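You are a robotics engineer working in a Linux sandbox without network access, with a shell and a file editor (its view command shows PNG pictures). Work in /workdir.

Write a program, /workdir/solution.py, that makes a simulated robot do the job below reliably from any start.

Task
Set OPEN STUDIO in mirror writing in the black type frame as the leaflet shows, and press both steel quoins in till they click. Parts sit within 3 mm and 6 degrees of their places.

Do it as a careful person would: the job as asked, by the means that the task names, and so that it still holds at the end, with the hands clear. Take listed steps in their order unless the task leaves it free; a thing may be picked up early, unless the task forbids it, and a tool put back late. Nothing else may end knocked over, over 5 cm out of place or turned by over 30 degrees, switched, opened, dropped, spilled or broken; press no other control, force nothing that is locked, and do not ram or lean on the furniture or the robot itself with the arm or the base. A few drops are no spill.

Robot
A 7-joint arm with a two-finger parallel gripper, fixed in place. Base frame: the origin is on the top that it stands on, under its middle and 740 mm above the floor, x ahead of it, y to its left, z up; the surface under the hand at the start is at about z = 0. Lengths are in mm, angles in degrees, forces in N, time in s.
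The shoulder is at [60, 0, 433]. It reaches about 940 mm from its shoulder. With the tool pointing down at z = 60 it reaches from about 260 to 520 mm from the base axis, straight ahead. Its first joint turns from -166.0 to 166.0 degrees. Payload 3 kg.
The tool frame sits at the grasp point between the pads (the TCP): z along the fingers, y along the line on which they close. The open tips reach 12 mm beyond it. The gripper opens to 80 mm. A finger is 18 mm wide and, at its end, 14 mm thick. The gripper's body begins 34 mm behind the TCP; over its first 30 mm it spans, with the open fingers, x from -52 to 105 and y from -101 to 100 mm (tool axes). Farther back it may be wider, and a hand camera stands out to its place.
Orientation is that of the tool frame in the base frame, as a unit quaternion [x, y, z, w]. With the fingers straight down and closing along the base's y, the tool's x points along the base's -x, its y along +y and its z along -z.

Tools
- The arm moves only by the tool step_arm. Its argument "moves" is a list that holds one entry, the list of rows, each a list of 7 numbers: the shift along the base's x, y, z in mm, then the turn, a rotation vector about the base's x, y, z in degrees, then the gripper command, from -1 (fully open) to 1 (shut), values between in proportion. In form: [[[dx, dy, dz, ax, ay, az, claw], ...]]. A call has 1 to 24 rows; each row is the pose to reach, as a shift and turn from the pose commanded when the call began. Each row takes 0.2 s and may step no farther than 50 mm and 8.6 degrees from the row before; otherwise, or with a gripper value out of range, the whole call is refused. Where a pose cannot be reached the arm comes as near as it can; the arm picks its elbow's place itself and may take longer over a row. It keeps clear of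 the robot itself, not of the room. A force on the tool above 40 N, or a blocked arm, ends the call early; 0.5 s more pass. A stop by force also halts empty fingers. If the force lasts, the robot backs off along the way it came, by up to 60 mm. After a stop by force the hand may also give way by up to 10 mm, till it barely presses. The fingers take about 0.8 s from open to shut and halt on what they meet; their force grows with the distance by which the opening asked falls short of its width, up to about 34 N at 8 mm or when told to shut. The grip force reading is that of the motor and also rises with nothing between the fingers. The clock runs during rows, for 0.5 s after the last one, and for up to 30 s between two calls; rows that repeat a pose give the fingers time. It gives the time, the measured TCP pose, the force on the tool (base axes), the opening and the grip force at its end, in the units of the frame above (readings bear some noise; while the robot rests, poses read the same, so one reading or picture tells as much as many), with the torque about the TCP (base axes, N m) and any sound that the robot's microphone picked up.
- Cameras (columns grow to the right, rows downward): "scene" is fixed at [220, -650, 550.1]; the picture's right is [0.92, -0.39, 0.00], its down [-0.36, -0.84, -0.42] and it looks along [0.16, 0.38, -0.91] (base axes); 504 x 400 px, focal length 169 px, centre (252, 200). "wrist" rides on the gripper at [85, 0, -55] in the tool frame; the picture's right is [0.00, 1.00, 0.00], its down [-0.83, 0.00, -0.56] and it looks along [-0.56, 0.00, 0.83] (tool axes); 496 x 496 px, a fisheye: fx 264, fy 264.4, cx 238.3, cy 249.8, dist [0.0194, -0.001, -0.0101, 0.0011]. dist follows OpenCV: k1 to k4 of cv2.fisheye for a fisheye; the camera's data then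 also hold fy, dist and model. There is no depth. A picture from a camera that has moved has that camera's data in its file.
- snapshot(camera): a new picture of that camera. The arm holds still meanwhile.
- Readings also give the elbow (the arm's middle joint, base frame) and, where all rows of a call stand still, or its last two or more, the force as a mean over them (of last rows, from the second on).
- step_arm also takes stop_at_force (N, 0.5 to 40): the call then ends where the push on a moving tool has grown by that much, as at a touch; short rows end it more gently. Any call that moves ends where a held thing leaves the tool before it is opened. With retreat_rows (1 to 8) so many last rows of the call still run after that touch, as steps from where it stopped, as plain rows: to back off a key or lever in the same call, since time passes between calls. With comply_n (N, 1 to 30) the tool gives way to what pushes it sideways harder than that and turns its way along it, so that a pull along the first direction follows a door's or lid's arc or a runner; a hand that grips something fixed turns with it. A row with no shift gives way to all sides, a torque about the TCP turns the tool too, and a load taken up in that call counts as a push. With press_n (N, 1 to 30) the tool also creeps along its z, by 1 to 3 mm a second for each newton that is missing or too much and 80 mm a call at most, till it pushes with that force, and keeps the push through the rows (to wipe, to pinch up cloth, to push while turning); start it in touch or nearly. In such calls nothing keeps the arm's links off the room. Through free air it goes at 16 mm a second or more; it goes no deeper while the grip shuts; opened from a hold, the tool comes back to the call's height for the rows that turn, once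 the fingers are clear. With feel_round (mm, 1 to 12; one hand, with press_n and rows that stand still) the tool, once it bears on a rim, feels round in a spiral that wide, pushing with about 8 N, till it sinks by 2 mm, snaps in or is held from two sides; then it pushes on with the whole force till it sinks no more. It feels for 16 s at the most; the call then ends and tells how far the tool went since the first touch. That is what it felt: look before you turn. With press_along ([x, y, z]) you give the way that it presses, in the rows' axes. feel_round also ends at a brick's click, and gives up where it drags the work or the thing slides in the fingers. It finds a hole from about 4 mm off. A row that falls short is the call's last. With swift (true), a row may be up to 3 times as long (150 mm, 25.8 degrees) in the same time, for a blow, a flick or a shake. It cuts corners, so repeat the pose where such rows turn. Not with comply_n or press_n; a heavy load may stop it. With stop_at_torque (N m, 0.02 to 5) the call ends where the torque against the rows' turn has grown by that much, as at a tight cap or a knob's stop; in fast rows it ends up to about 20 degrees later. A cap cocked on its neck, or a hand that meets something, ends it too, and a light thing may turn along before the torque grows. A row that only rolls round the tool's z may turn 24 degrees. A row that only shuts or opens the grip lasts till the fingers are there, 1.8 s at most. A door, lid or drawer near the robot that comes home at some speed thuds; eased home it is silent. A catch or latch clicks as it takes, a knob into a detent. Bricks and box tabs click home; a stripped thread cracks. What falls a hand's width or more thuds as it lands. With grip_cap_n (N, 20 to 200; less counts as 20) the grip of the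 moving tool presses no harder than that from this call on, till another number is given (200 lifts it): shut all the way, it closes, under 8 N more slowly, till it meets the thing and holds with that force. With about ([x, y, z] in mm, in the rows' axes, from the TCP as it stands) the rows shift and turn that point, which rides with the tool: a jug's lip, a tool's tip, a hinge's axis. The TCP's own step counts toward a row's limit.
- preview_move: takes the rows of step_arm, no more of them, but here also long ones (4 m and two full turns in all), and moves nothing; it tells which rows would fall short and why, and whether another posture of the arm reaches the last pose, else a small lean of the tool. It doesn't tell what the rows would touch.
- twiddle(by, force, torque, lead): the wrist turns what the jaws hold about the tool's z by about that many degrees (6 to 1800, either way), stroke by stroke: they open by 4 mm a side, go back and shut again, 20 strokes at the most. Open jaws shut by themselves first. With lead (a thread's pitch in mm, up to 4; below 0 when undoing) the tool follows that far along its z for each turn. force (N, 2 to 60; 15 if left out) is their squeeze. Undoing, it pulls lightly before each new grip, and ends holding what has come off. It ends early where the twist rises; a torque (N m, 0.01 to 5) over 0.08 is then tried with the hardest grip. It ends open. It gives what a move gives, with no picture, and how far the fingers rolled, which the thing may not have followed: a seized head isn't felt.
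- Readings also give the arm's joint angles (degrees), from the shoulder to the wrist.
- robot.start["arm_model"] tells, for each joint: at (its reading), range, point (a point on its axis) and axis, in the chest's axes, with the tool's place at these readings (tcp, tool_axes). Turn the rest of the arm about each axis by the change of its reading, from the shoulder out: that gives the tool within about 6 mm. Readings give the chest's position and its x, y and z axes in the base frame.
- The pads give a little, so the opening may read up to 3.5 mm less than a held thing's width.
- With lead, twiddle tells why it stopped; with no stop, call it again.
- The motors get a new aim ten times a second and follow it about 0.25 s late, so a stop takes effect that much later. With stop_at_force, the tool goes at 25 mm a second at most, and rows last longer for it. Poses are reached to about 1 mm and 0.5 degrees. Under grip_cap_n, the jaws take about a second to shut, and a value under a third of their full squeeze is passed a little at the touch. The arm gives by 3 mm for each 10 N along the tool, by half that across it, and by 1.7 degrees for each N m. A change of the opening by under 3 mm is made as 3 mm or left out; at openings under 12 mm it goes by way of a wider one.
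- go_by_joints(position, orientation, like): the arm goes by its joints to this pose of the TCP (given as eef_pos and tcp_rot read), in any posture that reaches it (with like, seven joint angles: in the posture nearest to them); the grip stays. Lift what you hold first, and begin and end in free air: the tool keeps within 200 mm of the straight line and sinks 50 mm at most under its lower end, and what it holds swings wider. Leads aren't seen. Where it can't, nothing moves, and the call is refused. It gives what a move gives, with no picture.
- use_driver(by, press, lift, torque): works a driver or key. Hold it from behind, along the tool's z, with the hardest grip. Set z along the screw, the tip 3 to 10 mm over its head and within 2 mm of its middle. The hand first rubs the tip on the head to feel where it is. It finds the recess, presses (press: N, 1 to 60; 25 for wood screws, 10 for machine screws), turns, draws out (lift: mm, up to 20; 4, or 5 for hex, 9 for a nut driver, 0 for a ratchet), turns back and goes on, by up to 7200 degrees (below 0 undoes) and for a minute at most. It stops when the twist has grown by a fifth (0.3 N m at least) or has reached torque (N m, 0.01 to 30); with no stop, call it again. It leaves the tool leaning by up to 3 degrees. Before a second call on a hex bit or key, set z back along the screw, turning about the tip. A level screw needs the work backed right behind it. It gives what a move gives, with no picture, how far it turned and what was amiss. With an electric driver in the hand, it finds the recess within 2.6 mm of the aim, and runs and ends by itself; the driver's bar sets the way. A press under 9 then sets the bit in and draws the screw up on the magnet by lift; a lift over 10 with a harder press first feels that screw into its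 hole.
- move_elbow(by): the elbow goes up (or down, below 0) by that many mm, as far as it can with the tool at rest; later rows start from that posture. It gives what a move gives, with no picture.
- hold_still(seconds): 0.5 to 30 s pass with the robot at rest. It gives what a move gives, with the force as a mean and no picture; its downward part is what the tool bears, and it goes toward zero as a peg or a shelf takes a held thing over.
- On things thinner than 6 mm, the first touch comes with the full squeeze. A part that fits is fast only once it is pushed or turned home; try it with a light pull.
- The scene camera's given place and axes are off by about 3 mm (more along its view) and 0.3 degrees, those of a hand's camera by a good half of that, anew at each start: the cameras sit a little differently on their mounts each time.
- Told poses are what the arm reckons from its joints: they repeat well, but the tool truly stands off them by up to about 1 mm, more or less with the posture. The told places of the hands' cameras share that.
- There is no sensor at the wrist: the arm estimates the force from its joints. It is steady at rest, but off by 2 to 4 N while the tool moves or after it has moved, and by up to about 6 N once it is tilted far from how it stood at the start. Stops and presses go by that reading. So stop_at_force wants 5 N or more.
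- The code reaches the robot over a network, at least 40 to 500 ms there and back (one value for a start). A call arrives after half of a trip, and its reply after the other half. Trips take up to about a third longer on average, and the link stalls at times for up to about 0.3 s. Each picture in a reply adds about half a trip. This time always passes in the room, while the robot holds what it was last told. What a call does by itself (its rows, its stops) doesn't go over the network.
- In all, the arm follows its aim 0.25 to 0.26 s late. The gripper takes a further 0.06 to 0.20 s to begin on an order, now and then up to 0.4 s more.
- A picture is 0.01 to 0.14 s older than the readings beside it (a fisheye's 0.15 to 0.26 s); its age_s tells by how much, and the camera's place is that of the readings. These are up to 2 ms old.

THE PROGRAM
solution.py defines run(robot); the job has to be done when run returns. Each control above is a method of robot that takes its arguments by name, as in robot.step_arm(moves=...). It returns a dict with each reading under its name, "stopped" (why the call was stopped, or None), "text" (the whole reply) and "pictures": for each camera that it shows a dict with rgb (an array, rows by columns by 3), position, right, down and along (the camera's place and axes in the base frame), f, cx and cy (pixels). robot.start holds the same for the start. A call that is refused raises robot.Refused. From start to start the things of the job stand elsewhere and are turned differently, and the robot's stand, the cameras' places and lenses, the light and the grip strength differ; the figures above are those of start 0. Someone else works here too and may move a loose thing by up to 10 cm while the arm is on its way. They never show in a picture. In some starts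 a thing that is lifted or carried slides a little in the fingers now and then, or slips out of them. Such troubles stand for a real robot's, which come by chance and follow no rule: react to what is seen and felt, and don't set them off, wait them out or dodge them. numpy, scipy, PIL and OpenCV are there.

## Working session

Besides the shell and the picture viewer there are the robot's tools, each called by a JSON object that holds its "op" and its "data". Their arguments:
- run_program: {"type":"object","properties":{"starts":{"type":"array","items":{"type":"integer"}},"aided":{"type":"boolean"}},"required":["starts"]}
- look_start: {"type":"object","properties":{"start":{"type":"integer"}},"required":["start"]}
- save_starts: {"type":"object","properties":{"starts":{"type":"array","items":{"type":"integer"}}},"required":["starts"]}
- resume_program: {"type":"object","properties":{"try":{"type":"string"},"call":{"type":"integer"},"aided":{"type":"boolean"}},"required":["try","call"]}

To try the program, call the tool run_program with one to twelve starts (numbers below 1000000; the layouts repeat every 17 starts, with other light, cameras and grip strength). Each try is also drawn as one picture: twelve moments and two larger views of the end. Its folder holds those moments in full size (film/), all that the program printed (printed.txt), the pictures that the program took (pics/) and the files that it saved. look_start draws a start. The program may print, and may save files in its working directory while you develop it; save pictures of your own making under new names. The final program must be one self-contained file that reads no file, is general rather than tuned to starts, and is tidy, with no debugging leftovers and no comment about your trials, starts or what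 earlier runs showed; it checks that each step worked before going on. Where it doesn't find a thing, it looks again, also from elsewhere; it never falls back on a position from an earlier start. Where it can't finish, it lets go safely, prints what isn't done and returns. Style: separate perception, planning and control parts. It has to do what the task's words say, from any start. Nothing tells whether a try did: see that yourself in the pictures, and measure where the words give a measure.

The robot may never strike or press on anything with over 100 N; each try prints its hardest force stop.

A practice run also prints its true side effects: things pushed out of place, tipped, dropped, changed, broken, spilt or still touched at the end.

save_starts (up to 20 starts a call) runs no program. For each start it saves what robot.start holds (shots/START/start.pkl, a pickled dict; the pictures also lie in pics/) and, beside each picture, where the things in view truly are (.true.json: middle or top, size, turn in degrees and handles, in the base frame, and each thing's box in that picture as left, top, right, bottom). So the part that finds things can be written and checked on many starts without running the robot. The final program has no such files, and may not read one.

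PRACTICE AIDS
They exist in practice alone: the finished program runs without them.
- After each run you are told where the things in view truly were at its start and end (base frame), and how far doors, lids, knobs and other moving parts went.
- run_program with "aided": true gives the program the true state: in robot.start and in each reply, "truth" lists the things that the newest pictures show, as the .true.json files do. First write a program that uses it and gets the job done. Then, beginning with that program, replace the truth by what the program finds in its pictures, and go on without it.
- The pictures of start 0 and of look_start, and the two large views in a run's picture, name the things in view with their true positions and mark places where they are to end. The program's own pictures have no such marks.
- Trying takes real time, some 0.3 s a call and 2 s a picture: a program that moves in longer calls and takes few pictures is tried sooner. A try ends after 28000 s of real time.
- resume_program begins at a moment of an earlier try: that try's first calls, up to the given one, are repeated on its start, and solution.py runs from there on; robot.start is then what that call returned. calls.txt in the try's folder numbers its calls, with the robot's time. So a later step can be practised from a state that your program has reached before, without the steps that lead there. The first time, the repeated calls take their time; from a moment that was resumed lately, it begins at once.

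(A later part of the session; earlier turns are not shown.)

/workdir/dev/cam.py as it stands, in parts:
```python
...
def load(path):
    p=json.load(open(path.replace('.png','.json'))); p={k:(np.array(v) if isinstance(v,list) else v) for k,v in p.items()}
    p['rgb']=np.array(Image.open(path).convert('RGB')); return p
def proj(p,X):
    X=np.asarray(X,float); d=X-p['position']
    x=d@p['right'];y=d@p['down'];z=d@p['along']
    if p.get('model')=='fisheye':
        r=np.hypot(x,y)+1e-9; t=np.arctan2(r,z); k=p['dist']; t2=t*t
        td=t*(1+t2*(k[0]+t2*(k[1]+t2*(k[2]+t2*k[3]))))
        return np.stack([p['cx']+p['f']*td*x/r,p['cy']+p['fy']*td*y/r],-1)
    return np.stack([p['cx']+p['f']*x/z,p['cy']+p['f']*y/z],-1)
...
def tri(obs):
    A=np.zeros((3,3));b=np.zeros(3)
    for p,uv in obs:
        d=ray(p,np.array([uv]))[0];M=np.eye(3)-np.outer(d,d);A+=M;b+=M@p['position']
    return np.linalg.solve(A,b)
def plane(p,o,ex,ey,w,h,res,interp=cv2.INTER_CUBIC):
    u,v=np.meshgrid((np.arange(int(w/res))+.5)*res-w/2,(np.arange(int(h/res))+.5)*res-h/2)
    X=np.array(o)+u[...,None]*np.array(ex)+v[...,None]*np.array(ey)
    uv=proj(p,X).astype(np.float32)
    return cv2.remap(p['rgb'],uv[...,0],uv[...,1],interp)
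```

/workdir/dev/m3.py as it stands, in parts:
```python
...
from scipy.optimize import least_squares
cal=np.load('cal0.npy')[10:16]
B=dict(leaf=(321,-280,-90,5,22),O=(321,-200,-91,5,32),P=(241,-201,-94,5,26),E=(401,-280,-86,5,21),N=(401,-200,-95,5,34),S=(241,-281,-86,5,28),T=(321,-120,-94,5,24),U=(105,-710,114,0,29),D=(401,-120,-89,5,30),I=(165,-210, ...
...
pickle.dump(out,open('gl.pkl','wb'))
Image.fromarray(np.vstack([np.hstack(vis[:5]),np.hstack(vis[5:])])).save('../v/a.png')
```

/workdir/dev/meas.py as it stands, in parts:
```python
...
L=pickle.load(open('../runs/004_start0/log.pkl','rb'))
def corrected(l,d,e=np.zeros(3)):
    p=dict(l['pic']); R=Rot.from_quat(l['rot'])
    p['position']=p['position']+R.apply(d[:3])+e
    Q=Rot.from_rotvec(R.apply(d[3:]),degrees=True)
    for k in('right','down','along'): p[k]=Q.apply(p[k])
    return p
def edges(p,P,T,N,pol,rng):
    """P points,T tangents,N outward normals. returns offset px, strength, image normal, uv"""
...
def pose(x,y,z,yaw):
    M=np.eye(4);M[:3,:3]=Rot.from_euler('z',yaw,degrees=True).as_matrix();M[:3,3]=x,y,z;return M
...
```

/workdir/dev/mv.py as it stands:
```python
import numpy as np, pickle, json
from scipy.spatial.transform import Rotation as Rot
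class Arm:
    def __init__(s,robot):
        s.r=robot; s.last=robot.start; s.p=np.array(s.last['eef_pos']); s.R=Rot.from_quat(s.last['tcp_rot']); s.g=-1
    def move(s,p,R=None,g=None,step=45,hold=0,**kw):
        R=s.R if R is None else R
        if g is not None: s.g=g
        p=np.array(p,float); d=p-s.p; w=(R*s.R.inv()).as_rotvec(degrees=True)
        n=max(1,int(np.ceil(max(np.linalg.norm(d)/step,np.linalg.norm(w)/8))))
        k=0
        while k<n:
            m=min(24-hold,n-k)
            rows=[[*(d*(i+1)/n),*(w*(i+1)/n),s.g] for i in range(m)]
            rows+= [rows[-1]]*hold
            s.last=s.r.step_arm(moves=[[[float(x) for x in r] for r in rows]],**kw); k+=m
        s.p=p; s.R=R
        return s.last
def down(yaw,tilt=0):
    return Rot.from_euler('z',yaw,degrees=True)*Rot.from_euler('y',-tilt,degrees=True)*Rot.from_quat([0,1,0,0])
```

View /workdir/v/a.png

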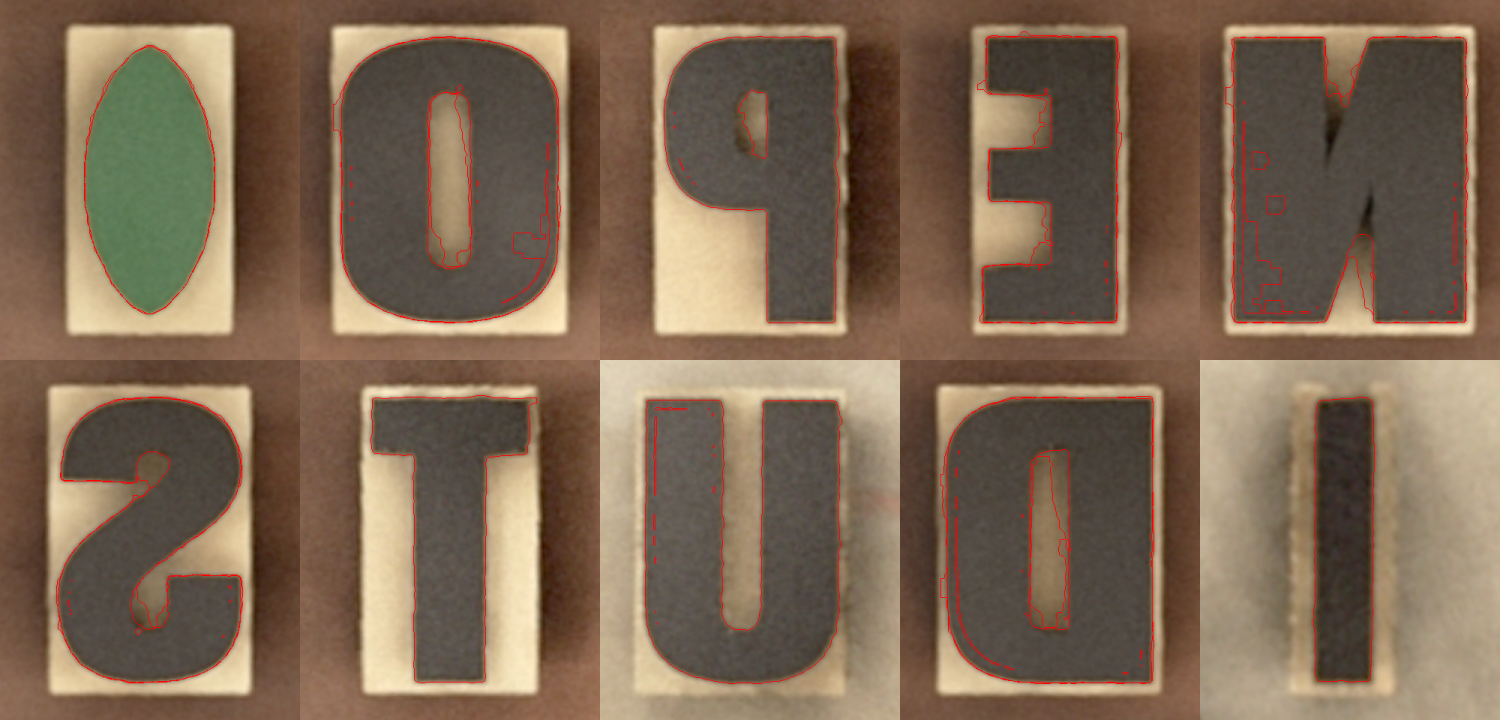

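```bash
cd /workdir/dev; cat > m4.py <<'E'
from meas import *
from scipy.optimize import least_squares
cal=np.load('cal0.npy')[10:16]
def px(s,ox,oy): 
    a=np.array([float(v) for v in s.split()]).reshape(-1,2); return np.c_[(a[:,0]-ox)/7.5,(oy-a[:,1])/7.5]
def quad(q):
    q=np.array(q,float); h=np.vstack([q,(q*[1,-1])[::-1][(q[-1,1]==0):]]); 
    m=(h*[-1,1])[::-1]; return np.vstack([h,m[1:-1]])
G={}
G['leaf']=[quad([(0,18.1),(2.5,16.6),(5.2,12.9),(7.3,8.3),(8.4,3.8),(8.7,0)])]
G['O']=[quad([(0,19.05),(4.5,18.7),(8.5,17.3),(11.7,14.9),(13.7,11.5),(14.5,7)]),quad([(0,11.8),(1.9,11.1),(2.8,9)])[::-1]]
G['P']=[px('836 37 836 322 767 322 767 209 730 208 700 201 680 183 668 155 664 120 669 86 683 58 704 42 732 37',750,180),px('767 91 750 92 740 101 736 122 740 146 750 156 767 157',750,180)]
G['E']=[px('987 37 1117 37 1117 322 982 322 982 265 1051 265 1051 201 989 201 989 149 1051 149 1051 94 987 94',1050,180)]
G['N']=[px('1233 37 1325 37 1327 165 1368 37 1467 37 1467 322 1374 322 1373 192 1326 322 1233 322',1350,180)]
G['S']=[px('61 480 64 450 77 423 100 406 130 398 165 398 200 406 224 424 238 450 241 478 231 507 205 533 170 558 145 580 132 600 133 620 149 629 164 621 168 600 168 576 241 576 241 615 232 648 210 670 180 681 145 683 110 677 80 660 63 634 57 603 63 572 85 543 120 518 150 497 167 474 166 458 152 451 139 459 136 481',150,540)]
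G['T']=[px('372 397 529 397 529 455 486 455 486 682 415 682 415 455 372 455',450,540)]
G['U']=[px('645 400 722 400 722 610 728 625 742 630 756 625 762 610 762 400 839 400 839 605 834 637 817 662 785 679 742 684 699 679 667 662 650 637 645 605',742,542)]
G['D']=[px('1153 397 1153 682 1030 682 995 676 968 658 952 630 946 590 946 490 952 450 968 421 995 403 1030 397',1050,540),px('1069 449 1046 450 1034 456 1030 472 1030 608 1034 623 1046 629 1069 630',1050,540)]
G['I']=[np.array([(-3.8,19),(3.8,19),(3.8,-19),(-3.8,-19)])]
B=dict(leaf=(321.6,-281.4,-90.2,5,22.5),O=(321.5,-201.2,-91.2,5,32),P=(241.6,-201.4,-93.5,5,26.1),E=(401.6,-281.3,-86.2,5,21),N=(401.4,-201.1,-94.8,5,34.1),S=(241.7,-281.5,-86,5,27.5),T=(321.4,-121.3,-94,5,24),U=(105.5,-710.5,114,0,29.2),D=(401.3,-121.1,-88.6,5,30.5),I=(165.7,-210.3,157,0,14))
def area(p): return np.sum(p[:,0]*np.roll(p[:,1],-1)-p[:,1]*np.roll(p[:,0],-1))
for k in G: print(k,[np.sign(area(p)) for p in G[k]],end=' ')
print()
def samples(polys):
    idx=[];f=[];o=0
    for p in polys:
        for i in range(len(p)):
            j=(i+1)%len(p);l=np.linalg.norm(p[j]-p[i]);n=max(1,int(l/.9))
            for s in (np.arange(n)+.5)/n:
                if l>6 and min(s,1-s)*l<.8: continue
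                idx.append((o+i,o+j));f.append(s)
        o+=len(p)
    return np.array(idx),np.array(f)[:,None]
res={}
for k,(x,y,yaw,z,w) in B.items():
    V0=np.vstack(G[k]);idx,f=samples(G[k])
    views=[i for i in range(6,len(L)) if np.hypot(*(L[i]['pic']['position'][:2]-[x,y]))<.9*(L[i]['pic']['position'][2]-28) and L[i]['pic']['position'][2]<200 and proj(L[i]['pic'],[x,y,z+23])[1]<270]
    ps=[corrected(L[i],cal) for i in views]
    q=np.r_[x,y,yaw,z+23,3.,np.zeros(2*len(views)),V0.ravel()]
    nv=len(views)
    def geo(q,j):
        V=q[5+2*nv:].reshape(-1,2);P=V[idx[:,0]]*(1-f)+V[idx[:,1]]*f;T=V[idx[:,1]]-V[idx[:,0]];T/=np.linalg.norm(T,axis=1,keepdims=True)
        N=np.c_[-T[:,1],T[:,0]]
        M=pose(q[0]+q[5+2*j],q[1]+q[6+2*j],q[3],q[2]);R=M[:3,:2]
        P=P@R.T+M[:3,3];T=T@R.T;N=N@R.T
        fac=np.sum(N*(ps[j]['position']-P),1)>0
        P[fac,2]-=q[4]
        return P,T,N
    for rng in(3,2,1.5,1.5):
        data=[]
        for j in range(nv):
            P,T,N=geo(q,j);off,st,n,uv=edges(ps[j],P,T,N,1,rng);ok=st>12
            nad=np.hypot(*(ps[j]['position'][:2]-[x,y]))<15
            data.append((ok,n[ok],(uv+off[:,None]*n)[ok],np.minimum(1,st[ok]/50)*(1 if nad else .4)))
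        def r(q):
            V=q[5+2*nv:].reshape(-1,2)
            return np.concatenate([d[3]*np.sum(d[1]*(proj(ps[j],geo(q,j)[0][d[0]])-d[2]),1) for j,d in enumerate(data)]+[q[5:5+2*nv]*2,(V-V0).ravel()*.7,[(q[3]-z-23)*.3,(q[4]-3)*.3]])
        s=least_squares(r,q,loss='soft_l1',f_scale=.3,max_nfev=15);q=s.x
    V=q[5+2*nv:].reshape(-1,2)
    print(k,nv,np.round(q[:5],2),round(np.median(abs(s.fun)),3),np.round(V.min(0),2),np.round(V.max(0),2),np.round(abs(V-V0).max(),2))
    o=0;res[k]=[]
    for p in G[k]: res[k].append(V[o:o+len(p)]);o+=len(p)
pickle.dump(res,open('glyphs.pkl','wb'))
E
time python3 m4.py
```

```text
Traceback (most recent call last):
  File "/workdir/dev/m4.py", line 10, in <module>
    G['leaf']=[quad([(0,18.1),(2.5,16.6),(5.2,12.9),(7.3,8.3),(8.4,3.8),(8.7,0)])]
               ~~~~^^^^^^^^^^^^^^^^^^^^^^^^^^^^^^^^^^^^^^^^^^^^^^^^^^^^^^^^^^^^^^
  File "/workdir/dev/m4.py", line 7, in quad
    q=np.array(q,float); h=np.vstack([q,(q*[1,-1])[::-1][(q[-1,1]==0):]]);
                                        ~~~~~~~~~~~~~~~~^^^^^^^^^^^^^^^
TypeError: slice indices must be integers or None or have an __index__ method

real	0m0.649s
user	0m0.731s
sys	0m0.082s
```

```bash
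cd /workdir/dev; sed -i 's/\[(q\[-1,1\]==0):\]/[int(q[-1,1]==0):]/' m4.py; export OMP_NUM_THREADS=1; time python3 m4.py
```

```text
leaf [np.float64(-1.0)] O [np.float64(-1.0), np.float64(1.0)] P [np.float64(-1.0), np.float64(1.0)] E [np.float64(-1.0)] N [np.float64(-1.0)] S [np.float64(-1.0)] T [np.float64(-1.0)] U [np.float64(-1.0)] D [np.float64(-1.0), np.float64(1.0)] I [np.float64(-1.0)] 
leaf 8 [ 321.65 -281.34  -90.34   28.18    2.42] 0.046 [ -8.69 -18.03] [ 8.78 18.06] 0.63
O 8 [ 321.52 -201.19  -90.67   28.55    2.75] 0.062 [-14.51 -18.95] [14.51 18.96] 0.65
P 6 [ 241.49 -201.3   -93.43   28.11    2.53] 0.065 [-11.45 -18.99] [11.72 19.11] 0.37
E 6 [ 401.67 -281.27  -86.2    28.29    2.59] 0.052 [ -9.04 -18.98] [ 8.96 19.1 ] 0.31
N 8 [ 401.4  -201.14  -94.9    28.45    2.93] 0.068 [-15.52 -18.98] [15.45 19.09] 1.59
S 6 [ 241.77 -281.42  -86.26   28.52    2.76] 0.059 [-12.33 -19.13] [12.29 18.88] 0.97
T 5 [ 321.37 -121.15  -94.18   28.33    2.68] 0.049 [-10.38 -19.03] [10.57 18.81] 0.29
U 2 [ 105.94 -710.81  113.79   23.79    2.82] 0.05 [-12.96 -18.76] [12.91 19.1 ] 0.23
D 5 [ 401.21 -120.9   -88.66   28.44    2.75] 0.062 [-13.57 -18.97] [13.89 18.98] 0.48
I 2 [ 165.74 -210.32  156.65   23.59    3.05] 0.047 [ -3.9  -18.95] [ 3.92 19.05] 0.19
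real	0m9.423s
user	0m9.257s
sys	0m0.102s
```

```bash
cd /workdir/dev; cat > m5.py <<'E'
from meas import *
cal=np.load('cal0.npy')[10:16]
print(len(L))
def grid(im,cx,cy,res,step=50):
    h,w=im.shape[:2]
    for y in range(-2000,2000,step):
        c=int(w/2-(y-cy)/res)
        if 0<=c<w: im[:8,c]=(255,0,0); im[::6,c]=(255,0,0); cv2.putText(im,str(y),(c+1,18),0,.33,(0,0,255),1)
    for x in range(-2000,2000,step):
        r=int(h/2-(x-cx)/res)
        if 0<=r<h: im[r,::6]=(255,0,0); cv2.putText(im,str(x),(1,r-1),0,.33,(0,0,255),1)
    return im
ims=[]
for i in(-3,-2,-1):
    p=corrected(L[i],cal);ims.append(grid(plane(p,[20,0,100],[0,-1,0],[-1,0,0],490,490,1),20,0,1))
a=np.hstack(ims)
w=load('../shots/0/pics/000_wrist.png');l=dict(pic=w,rot=[0,1,0,0]);p=corrected(l,cal)
b=grid(plane(p,[350,-450,0],[0,-1,0],[-1,0,0],1470*.7+.1,500*.7,.7),350,-450,.7)
Image.fromarray(np.vstack([a,b])).save('../v/a.png')
E
python3 m5.py
```

```text
46
```

View /workdir/v/a.png

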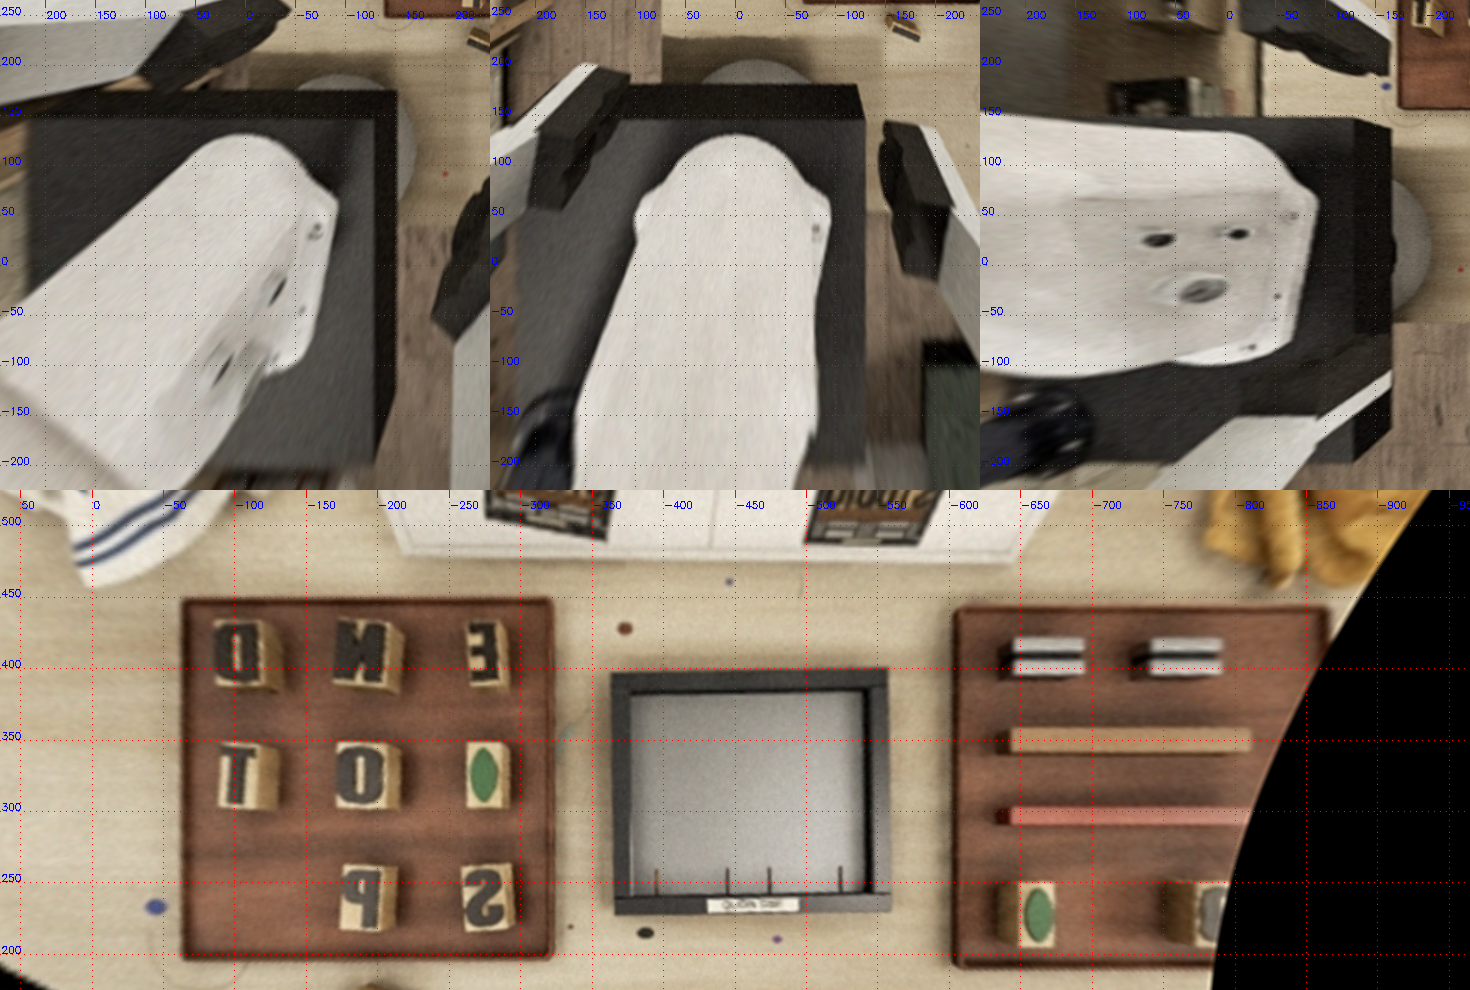

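```bash
cd /workdir/dev; cat > m6.py <<'E'
from meas import *
exec(open('m5.py').read().split('ims=[]')[0].split('print(len(L))')[1])
ims=[]
for s in(1,2,13,10,6,11):
    p=load(f'../shots/{s}/pics/000_scene.png');ims.append(grid(plane(p,[20,50,100],[0,-1,0],[-1,0,0],490,490,1),20,50,1))
Image.fromarray(np.vstack([np.hstack(ims[:3]),np.hstack(ims[3:])])).save('../v/a.png')
E
python3 m6.py
```

```text
(no output)
```

View /workdir/v/a.png

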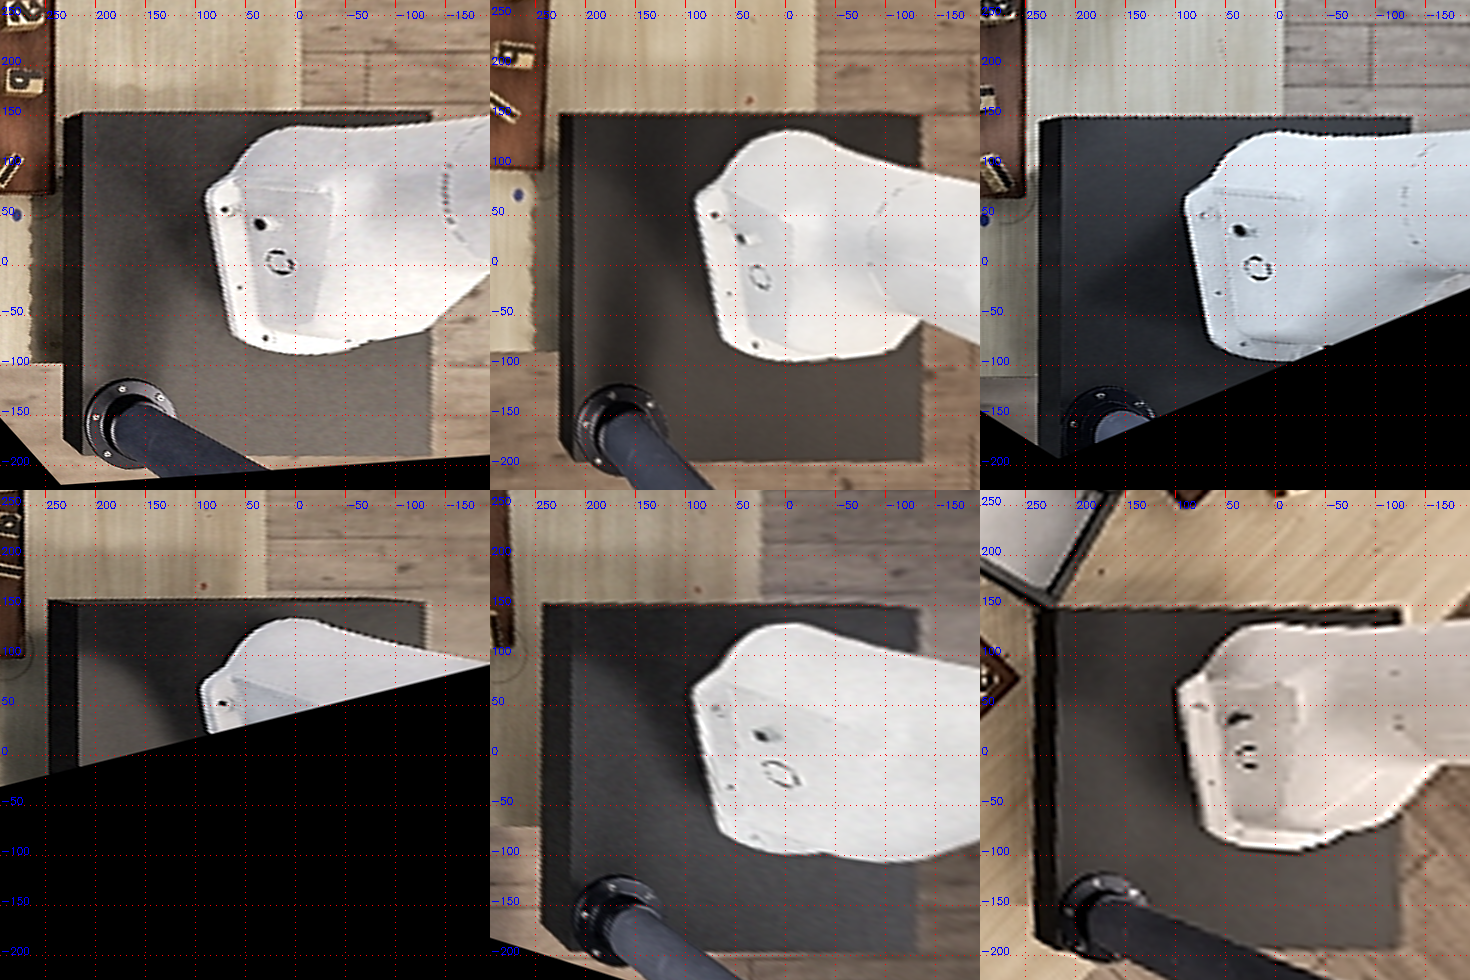

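```bash
cd /workdir; cat dev/mv.py > solution.py; cat >> solution.py <<'E'
def run(robot):
    a=Arm(robot)
    a.move([400,100,350]);a.move([250,330,350],down(45));a.move([100,380,150],down(90))
    print(a.last['text'])
    def prev(p,R):
        w=(R*a.R.inv()).as_rotvec(degrees=True); 
        return robot.preview_move(moves=[[[0,0,0,*map(float,w),-1],[*map(float,np.array(p)-a.p),*map(float,w),-1]]])['text']
    for yaw,tilt in [(90,0),(90,-30),(90,-50),(0,0),(45,0),(180,0),(-85,0),(-85,15),(-85,30)]:
        for p in [(96,230,22),(96,260,22),(120,315,22),(200,235,22)]:
            if yaw==-85 and a.R.apply([1,0,0])[1]<0: a.move(a.p,down(135));a.move(a.p,down(200));a.move(a.p,down(260));print(a.last['text'])
            print(yaw,tilt,p,prev(p,down(yaw,tilt)))
E
```

```text
(no output)
```

{"op": "run_program", "data": {"starts": [13], "aided": true}}

```text
start 13: the program ran to its end; ended at 14 s after 42 calls; force stops 0; side effects: none; picture: runs/005_start13/film.png
truly, at the start (base frame, mm): type frame middle [448.0, 335.0, 9.0], turned 84.0 degrees; leaf block middle [280.0, 315.0, 17.0], turned 0.0 degrees; letter o block middle [200.0, 315.0, 17.0], turned -1.0 degrees; letter p block middle [178.0, 257.0, 17.0], turned 5.0 degrees; letter e block middle [280.0, 395.0, 17.0], turned 4.0 degrees; letter n block middle [200.0, 395.0, 17.0], turned -5.0 degrees; leaf block middle [640.0, 230.0, 17.0], turned 0.0 degrees; letter s block middle [280.0, 235.0, 17.0], turned 4.0 degrees; letter t block middle [120.0, 315.0, 17.0], turned -4.0 degrees; letter u block middle [788.0, 239.0, 17.0], turned 55.0 degrees; letter d block middle [120.0, 395.0, 17.0], turned 1.0 degrees; letter i block middle [96.0, 230.0, 17.0], turned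 124.0 degrees; letter o block middle [722.0, 135.0, 12.0], turned 105.0 degrees; narrow spacer bar middle [705.0, 295.0, 13.0], turned 0.0 degrees; wide spacer bar middle [705.0, 345.0, 13.0], turned 0.0 degrees; spring quoin middle [650.0, 400.0, 14.0], turned 0.0 degrees
truly, at the end (base frame, mm): type frame middle [448.0, 335.0, 9.0], turned 84.0 degrees; leaf block middle [280.0, 315.0, 17.0], turned 0.0 degrees; letter o block middle [200.0, 315.0, 17.0], turned -1.0 degrees; letter p block middle [178.0, 257.0, 17.0], turned 5.0 degrees; letter e block middle [280.0, 395.0, 17.0], turned 4.0 degrees; letter n block middle [200.0, 395.0, 17.0], turned -5.0 degrees; leaf block middle [640.0, 230.0, 17.0], turned 0.0 degrees; letter s block middle [280.0, 235.0, 17.0], turned 4.0 degrees; letter t block middle [120.0, 315.0, 17.0], turned -4.0 degrees; letter u block middle [788.0, 239.0, 17.0], turned 55.0 degrees; letter d block middle [120.0, 395.0, 17.0], turned 1.0 degrees; letter i block middle [96.0, 230.0, 17.0], turned 124.0 degrees; letter o block middle [722.0, 135.0, 12.0], turned 105.0 degrees; narrow spacer bar middle [705.0, 295.0, 13.0], turned 0.0 degrees; wide spacer bar middle [705.0, 345.0, 13.0], turned 0.0 degrees; spring quoin middle [650.0, 400.0, 14.0], turned 0.0 degrees
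meet the robot's body; short by 74.0 mm and 0.0 degrees; no clear posture reaches the last pose from here)
180 0 (96, 260, 22) would fall short: row 2 (row 2: the arm would meet the robot's body; short by 66.0 mm and 0.0 degrees; no clear posture reaches the last pose from here)
180 0 (120, 315, 22) would fall short: row 2 (row 2: the arm would meet the robot's body; short by 9.0 mm and 0.0 degrees; no clear posture reaches the last pose from here; it does with the tool turned by [-11.0, -11.0, 0.0] degrees about the base axes)
180 0 (200, 235, 22) every row is in reach
clock: 13.8
eef_pos: [100.4, 380.2, 149.7]
tcp_rot: [0.767, 0.642, 0.001, -0.001]
wrist_force: [-0.2, 1.9, 0.3]
wrist_torque: [-0.29, 0.09, -0.09]
gripper_width: 80.0
grasp_force: 0.1
joint angles: [12.3, 30.5, 57.8, 151.6, -68.6, 27.4, -127.7]
elbow: [238.9, 109.9, 683.1]
joints allow a turn about the tool's z of: [330.0, -80.0]
chest position: [0.3, 0.0, 433.1]
chest axes: [[1.0, 0.0, 0.0], [0.0, 1.0, 0.0], [0.0, 0.0, 1.0]]
-85 0 (96, 230, 22) would fall short: row 2 (row 2: the arm would meet the robot's body; short by 54.0 mm and 0.0 degrees; no clear posture reaches the last pose from here)
-85 0 (96, 260, 22) would fall short: row 2 (row 2: the arm would meet the robot's body; short by 15.0 mm and 0.0 degrees; no clear posture reaches the last pose from here; it does with the tool turned by [-15.0, -1.0, 0.0] degrees about the base axes)
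-85 0 (120, 315, 22) every row is in reach
-85 0 (200, 235, 22) would fall short: row 2 (row 2: the arm would meet the robot's body; short by 18.0 mm and 0.0 degrees; no clear posture reaches the last pose from here; it does with the tool turned by [-15.0, -1.0, 0.0] degrees about the base axes)
-85 15 (96, 230, 22) would fall short: row 2 (row 2: the arm would meet the robot's body; short by 35.0 mm and 0.0 degrees; no clear posture reaches the last pose from here; it does with the tool turned by [-30.0, -3.0, 0.0] degrees about the base axes)
-85 15 (96, 260, 22) every row is in reach
-85 15 (120, 315, 22) every row is in reach
-85 15 (200, 235, 22) every row is in reach
-85 30 (96, 230, 22) would fall short: row 2 (row 2: the arm would meet the robot's body; short by 15.0 mm and 0.0 degrees; no clear posture reaches the last pose from here; it does with the tool turned by [-15.0, -1.0, 0.0] degrees about the base axes)
-85 30 (96, 260, 22) every row is in reach
-85 30 (120, 315, 22) every row is in reach
-85 30 (200, 235, 22) every row is in reach
```

```bash
cd /workdir; sed 's/would fall short: //; s/the arm would meet the robot.s body/BODY/; s/; no clear posture reaches the last pose from here//; s/degrees about the base axes//' runs/005_start13/printed.txt | head -40
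```

```text
clock: 6.1
eef_pos: [99.5, 380.4, 150.1]
tcp_rot: [-0.707, 0.707, -0.002, 0.0]
wrist_force: [-0.2, 0.0, 0.6]
wrist_torque: [0.04, 0.19, -0.04]
gripper_width: 80.0
grasp_force: 0.0
joint angles: [42.6, 16.8, 32.4, 155.1, -40.9, 14.1, 23.9]
elbow: [146.0, 138.8, 715.1]
joints allow a turn about the tool's z of: [160.0, -250.0]
chest position: [0.3, 0.0, 433.1]
chest axes: [[1.0, 0.0, 0.0], [0.0, 1.0, 0.0], [0.0, 0.0, 1.0]]
90 0 (96, 230, 22) row 2 (row 2: BODY; short by 51.0 mm and 0.0 degrees; it does with the tool turned by [-30.0, 0.0, 0.0] )
90 0 (96, 260, 22) row 2 (row 2: BODY; short by 45.0 mm and 0.0 degrees; it does with the tool turned by [-30.0, 0.0, 0.0] )
90 0 (120, 315, 22) row 2 (row 2: BODY; short by 18.0 mm and 0.0 degrees; it does with the tool turned by [-11.0, -11.0, 0.0] )
90 0 (200, 235, 22) every row is in reach
90 -30 (96, 230, 22) every row is in reach
90 -30 (96, 260, 22) every row is in reach
90 -30 (120, 315, 22) every row is in reach
90 -30 (200, 235, 22) every row is in reach
90 -50 (96, 230, 22) every row is in reach
90 -50 (96, 260, 22) every row is in reach
90 -50 (120, 315, 22) every row is in reach
90 -50 (200, 235, 22) every row is in reach
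0 0 (96, 230, 22) row 2 (row 2: BODY; short by 74.0 mm and 0.0 degrees)
0 0 (96, 260, 22) row 2 (row 2: BODY; short by 66.0 mm and 0.0 degrees)
0 0 (120, 315, 22) row 2 (row 2: BODY; short by 6.0 mm and 0.0 degrees; it does with the tool turned by [-15.0, 0.0, 0.0] )
0 0 (200, 235, 22) every row is in reach
45 0 (96, 230, 22) row 2 (row 2: BODY; short by 72.0 mm and 0.0 degrees)
45 0 (96, 260, 22) row 2 (row 2: BODY; short by 48.0 mm and 0.0 degrees; it does with the tool turned by [-21.0, 21.0, 0.0] )
45 0 (120, 315, 22) every row is in reach
45 0 (200, 235, 22) row 2 (row 2: BODY; short by 57.0 mm and 0.0 degrees; it does with the tool turned by [-21.0, 21.0, 0.0] )
180 0 (96, 230, 22) row 2 (row 2: BODY; short by 74.0 mm and 0.0 degrees)
180 0 (96, 260, 22) row 2 (row 2: BODY; short by 66.0 mm and 0.0 degrees)
180 0 (120, 315, 22) row 2 (row 2: BODY; short by 9.0 mm and 0.0 degrees; it does with the tool turned by [-11.0, -11.0, 0.0] )
180 0 (200, 235, 22) every row is in reach
clock: 13.8
eef_pos: [100.4, 380.2, 149.7]
tcp_rot: [0.767, 0.642, 0.001, -0.001]
wrist_force: [-0.2, 1.9, 0.3]
```

```bash
cd /workdir; cat dev/mv.py > solution.py; cat >> solution.py <<'E'
import re
def run(robot):
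    a=Arm(robot)
    a.move([400,100,350]);a.move([250,330,350],down(45));a.move([150,380,150],down(90))
    def prev(p0,p1,R):
        w=[*map(float,(R*a.R.inv()).as_rotvec(degrees=True))]
        t=robot.preview_move(moves=[[[*map(float,np.array(p0)-a.p),*w,-1],[*map(float,np.array(p1)-a.p),*w,-1]]])['text']
        m=re.search(r'row 2: .*?short by ([\d.]+)',t)
        return -1 if 'row 1' in t else (float(m.group(1)) if m else 0)
    for yaw in (90,270):
        if yaw==270: a.move(a.p,down(180));a.move(a.p,down(270))
        print('yaw',yaw)
        for z in (75,64,58,52,46,35,15,-5,-25,-50,-80):
            print('behind',70-z,100-z,[int(prev((148+s,360,z),(148+s,214,z),down(yaw))) for s in (-20,10,25,40,60,80,95,105)])
    print('ends')
    a.move(a.p,down(180))
    for z in (64,58,46,25,5,-15,-35,-60):
        print('behind',70-z,100-z,[int(prev((148+s,360,z),(148+s,214,z),down(180))) for s in (-20,15,25,35,45,55)])
E
```

```text
(no output)
```

{"op": "run_program", "data": {"starts": [13], "aided": true}}

```text
start 13: the program ran to its end; ended at 26 s after 230 calls; force stops 0; side effects: none; picture: runs/006_start13/film.png
truly, at the start (base frame, mm): type frame middle [448.0, 335.0, 9.0], turned 84.0 degrees; leaf block middle [280.0, 315.0, 17.0], turned 0.0 degrees; letter o block middle [200.0, 315.0, 17.0], turned -1.0 degrees; letter p block middle [178.0, 257.0, 17.0], turned 5.0 degrees; letter e block middle [280.0, 395.0, 17.0], turned 4.0 degrees; letter n block middle [200.0, 395.0, 17.0], turned -5.0 degrees; leaf block middle [640.0, 230.0, 17.0], turned 0.0 degrees; letter s block middle [280.0, 235.0, 17.0], turned 4.0 degrees; letter t block middle [120.0, 315.0, 17.0], turned -4.0 degrees; letter u block middle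 [788.0, 239.0, 17.0], turned 55.0 degrees; letter d block middle [120.0, 395.0, 17.0], turned 1.0 degrees; letter i block middle [96.0, 230.0, 17.0], turned 124.0 degrees; letter o block middle [722.0, 135.0, 12.0], turned 105.0 degrees; narrow spacer bar middle [705.0, 295.0, 13.0], turned 0.0 degrees; wide spacer bar middle [705.0, 345.0, 13.0], turned 0.0 degrees; spring quoin middle [650.0, 400.0, 14.0], turned 0.0 degrees
truly, at the end (base frame, mm): type frame middle [448.0, 335.0, 9.0], turned 84.0 degrees; leaf block middle [280.0, 315.0, 17.0], turned 0.0 degrees; letter o block middle [200.0, 315.0, 17.0], turned -1.0 degrees; letter p block middle [178.0, 257.0, 17.0], turned 5.0 degrees; letter e block middle [280.0, 395.0, 17.0], turned 4.0 degrees; letter n block middle [200.0, 395.0, 17.0], turned -5.0 degrees; leaf block middle [640.0, 230.0, 17.0], turned 0.0 degrees; letter s block middle [280.0, 235.0, 17.0], turned 4.0 degrees; letter t block middle [120.0, 315.0, 17.0], turned -4.0 degrees; letter u block middle [788.0, 239.0, 17.0], turned 55.0 degrees; letter d block middle [120.0, 395.0, 17.0], turned 1.0 degrees; letter i block middle [96.0, 230.0, 17.0], turned 124.0 degrees; letter o block middle [722.0, 135.0, 12.0], turned 105.0 degrees; narrow spacer bar middle [705.0, 295.0, 13.0], turned 0.0 degrees; wide spacer bar middle [705.0, 345.0, 13.0], turned 0.0 degrees; spring quoin middle [650.0, 400.0, 14.0], turned 0.0 degrees
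yaw 90
behind -5 25 [14, 14, 14, 14, 14, 0, 0, 0]
behind 6 36 [21, 21, 21, 21, 21, 21, 12, 0]
behind 12 42 [21, 21, 21, 21, 21, 21, 20, 0]
behind 18 48 [99, 99, 21, 21, 21, 21, 20, 0]
behind 24 54 [103, 103, 23, 21, 21, 21, 20, 0]
behind 35 65 [111, 109, 23, 23, 21, 21, 20, 0]
behind 55 85 [113, 113, 26, 23, 21, 21, 20, 0]
behind 75 105 [106, 106, 33, 27, 24, 21, 18, 0]
behind 95 125 [52, 46, 38, 30, 24, 21, 15, 0]
behind 120 150 [47, 46, 38, 24, 11, 11, 4, 0]
behind 150 180 [47, 46, 38, 17, 0, 0, 0, 0]
yaw 270
behind -5 25 [14, 14, 14, 14, 14, 0, 0, 0]
behind 6 36 [21, 21, 21, 21, 21, 21, 14, 0]
behind 12 42 [55, 55, 23, 23, 23, 23, 20, 0]
behind 18 48 [56, 56, 23, 23, 23, 23, 21, 0]
behind 24 54 [56, 56, 24, 24, 24, 24, 23, 0]
behind 35 65 [56, 56, 24, 24, 24, 24, 23, 0]
behind 55 85 [56, 56, 29, 29, 29, 29, 23, 0]
behind 75 105 [56, 56, 38, 35, 35, 33, 23, 0]
behind 95 125 [47, 46, 43, 40, 37, 35, 0, 0]
behind 120 150 [47, 46, 43, 40, 37, 33, 0, 0]
behind 150 180 [47, 46, 41, 32, 0, 0, 0, 0]
ends
behind 6 36 [99, 94, 0, 0, 0, 0]
behind 12 42 [103, 99, 18, 18, 18, 0]
behind 24 54 [105, 102, 20, 20, 20, 0]
behind 45 75 [106, 102, 20, 20, 20, 0]
behind 65 95 [108, 100, 20, 20, 20, 0]
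behind 85 115 [108, 97, 40, 26, 17, 0]
behind 105 135 [108, 88, 41, 27, 0, 0]
behind 130 160 [63, 47, 41, 27, 0, 0]
```

```bash
cd /workdir; cat runs/006*/printed.txt; python3 -c "
from PIL import Image
a=Image.open('shots/1/pics/000_scene.png').crop((90,20,250,160)).resize((480,420),Image.BICUBIC)
b=Image.open('shots/6/pics/000_scene.png').crop((170,60,330,200)).resize((480,420),Image.BICUBIC)
c=Image.open('shots/10/pics/000_scene.png').crop((230,30,390,170)).resize((480,420),Image.BICUBIC)
o=Image.new('RGB',(1440,420));[o.paste(i,(480*k,0)) for k,i in enumerate((a,b,c))];o.save('v/a.png')"
```

```text
yaw 90
behind -5 25 [14, 14, 14, 14, 14, 0, 0, 0]
behind 6 36 [21, 21, 21, 21, 21, 21, 12, 0]
behind 12 42 [21, 21, 21, 21, 21, 21, 20, 0]
behind 18 48 [99, 99, 21, 21, 21, 21, 20, 0]
behind 24 54 [103, 103, 23, 21, 21, 21, 20, 0]
behind 35 65 [111, 109, 23, 23, 21, 21, 20, 0]
behind 55 85 [113, 113, 26, 23, 21, 21, 20, 0]
behind 75 105 [106, 106, 33, 27, 24, 21, 18, 0]
behind 95 125 [52, 46, 38, 30, 24, 21, 15, 0]
behind 120 150 [47, 46, 38, 24, 11, 11, 4, 0]
behind 150 180 [47, 46, 38, 17, 0, 0, 0, 0]
yaw 270
behind -5 25 [14, 14, 14, 14, 14, 0, 0, 0]
behind 6 36 [21, 21, 21, 21, 21, 21, 14, 0]
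behind 12 42 [55, 55, 23, 23, 23, 23, 20, 0]
behind 18 48 [56, 56, 23, 23, 23, 23, 21, 0]
behind 24 54 [56, 56, 24, 24, 24, 24, 23, 0]
behind 35 65 [56, 56, 24, 24, 24, 24, 23, 0]
behind 55 85 [56, 56, 29, 29, 29, 29, 23, 0]
behind 75 105 [56, 56, 38, 35, 35, 33, 23, 0]
behind 95 125 [47, 46, 43, 40, 37, 35, 0, 0]
behind 120 150 [47, 46, 43, 40, 37, 33, 0, 0]
behind 150 180 [47, 46, 41, 32, 0, 0, 0, 0]
ends
behind 6 36 [99, 94, 0, 0, 0, 0]
behind 12 42 [103, 99, 18, 18, 18, 0]
behind 24 54 [105, 102, 20, 20, 20, 0]
behind 45 75 [106, 102, 20, 20, 20, 0]
behind 65 95 [108, 100, 20, 20, 20, 0]
behind 85 115 [108, 97, 40, 26, 17, 0]
behind 105 135 [108, 88, 41, 27, 0, 0]
behind 130 160 [63, 47, 41, 27, 0, 0]
```

View /workdir/v/a.png

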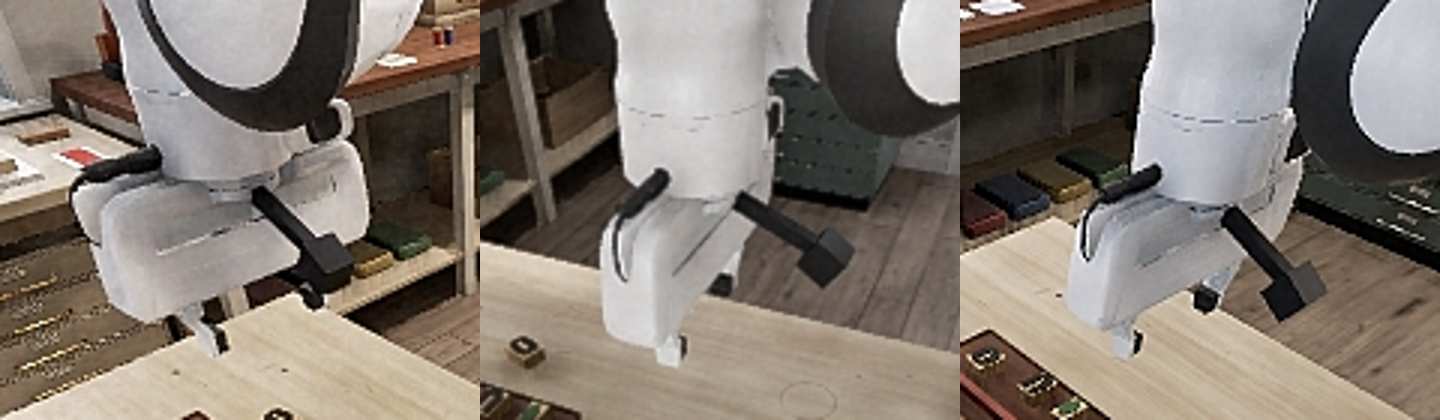

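```bash
cd /workdir/dev; cat > m7.py <<'E'
from meas import *
import glob
cal=np.load('cal0.npy')[10:16]
fs=sorted(glob.glob('../runs/003_start0/pics/*wrist.png'))
R26=(Rot.from_euler('y',-26,degrees=True)*Rot.from_quat([0,1,0,0])).as_quat()
ps=[corrected(dict(pic=load(f),rot=R26),cal) for f in fs[1:11]]+[corrected(dict(pic=load(f),rot=[0,1,0,0]),cal) for f in (fs[0],fs[11])]
n=np.array([-.866,0,.5]);u=np.array([.5,0,.866]);o=np.array([471,-425,0.]);ex=np.array([0,-1.,0])
sift=cv2.SIFT_create(); feats=[]
for p in ps:
    im=plane(p,o+u*160,ex,-u,460,340,.5);k,d=sift.detectAndCompute(cv2.cvtColor(im,cv2.COLOR_RGB2GRAY),None)
    xy=np.array([q.pt for q in k]);X=o+u*160+((xy[:,:1]+.5)*.5-230)*ex-((xy[:,1:]+.5)*.5-170)*u
    feats.append((X,proj(p,X),d))
P=[]
for a in range(len(ps)):
  for b in range(a):
    for m in cv2.BFMatcher(crossCheck=True).match(feats[a][2],feats[b][2]):
        if m.distance<170 and np.linalg.norm(feats[a][0][m.queryIdx]-feats[b][0][m.trainIdx])<8:
            P.append(tri([(ps[a],feats[a][1][m.queryIdx]),(ps[b],feats[b][1][m.trainIdx])]))
P=np.array(P);w=np.ones(len(P))
for _ in range(10):
    c=np.linalg.lstsq(np.c_[np.ones(len(P)),P[:,1]+425,P[:,2]]*w[:,None],P[:,0]*w,rcond=None)[0];r=P[:,0]-c[0]-c[1]*(P[:,1]+425)-c[2]*P[:,2];w=1/np.sqrt(1+(r/.5)**2)
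print(len(P),c,np.degrees(np.arctan(1/c[2])),np.median(abs(r)))
th=np.arctan(1/c[2]);u=np.array([np.cos(th),0,np.sin(th)]);o=np.array([c[0],-425,0])
def grid(im,w,h,res,v0,step=20):
    for x in range(-400,400,step):
        cc=int((x+w/2)/res)
        if 0<=cc<im.shape[1]: im[::6,cc]=(255,0,0); cv2.putText(im,str(x),(cc+1,10),0,.3,(0,0,255),1)
    for v in range(-400,400,step):
        rr=int((h/2-(v-v0))/res)
        if 0<=rr<im.shape[0]: im[rr,::6]=(255,0,0); cv2.putText(im,str(v),(1,rr-1),0,.3,(0,0,255),1)
    return im
a=plane(ps[8],o+u*55,ex,-u,480,130,1/3);b=plane(ps[9],o+u*55,ex,-u,480,130,1/3)
a[:,720:]=b[:,720:];a=grid(a,480,130,1/3,55)
t=plane(ps[0],o+u*300,ex,-u,480,60,1/3);b=plane(ps[3],o+u*300,ex,-u,480,60,1/3);t[:,720:]=b[:,720:];t=grid(t,480,60,1/3,300)
# quoin from above, tray corner
q=[grid(plane(corrected(L[i],cal),[400.5,y,z],[0,-1,0],[-1,0,0],60,40,1/8),60,40,1/8,0,10) for i,y,z in((29,-651,23.3),(30,-741,23.3),(41-1,-651,23.3))]
Image.fromarray(np.vstack([t,a,np.hstack(q)])).save('../v/a.png')
E
python3 m7.py
```

```text
8312 [4.70864427e+02 1.76698288e-02 5.70672929e-01] 60.28776716950625 0.6272742503915865
```

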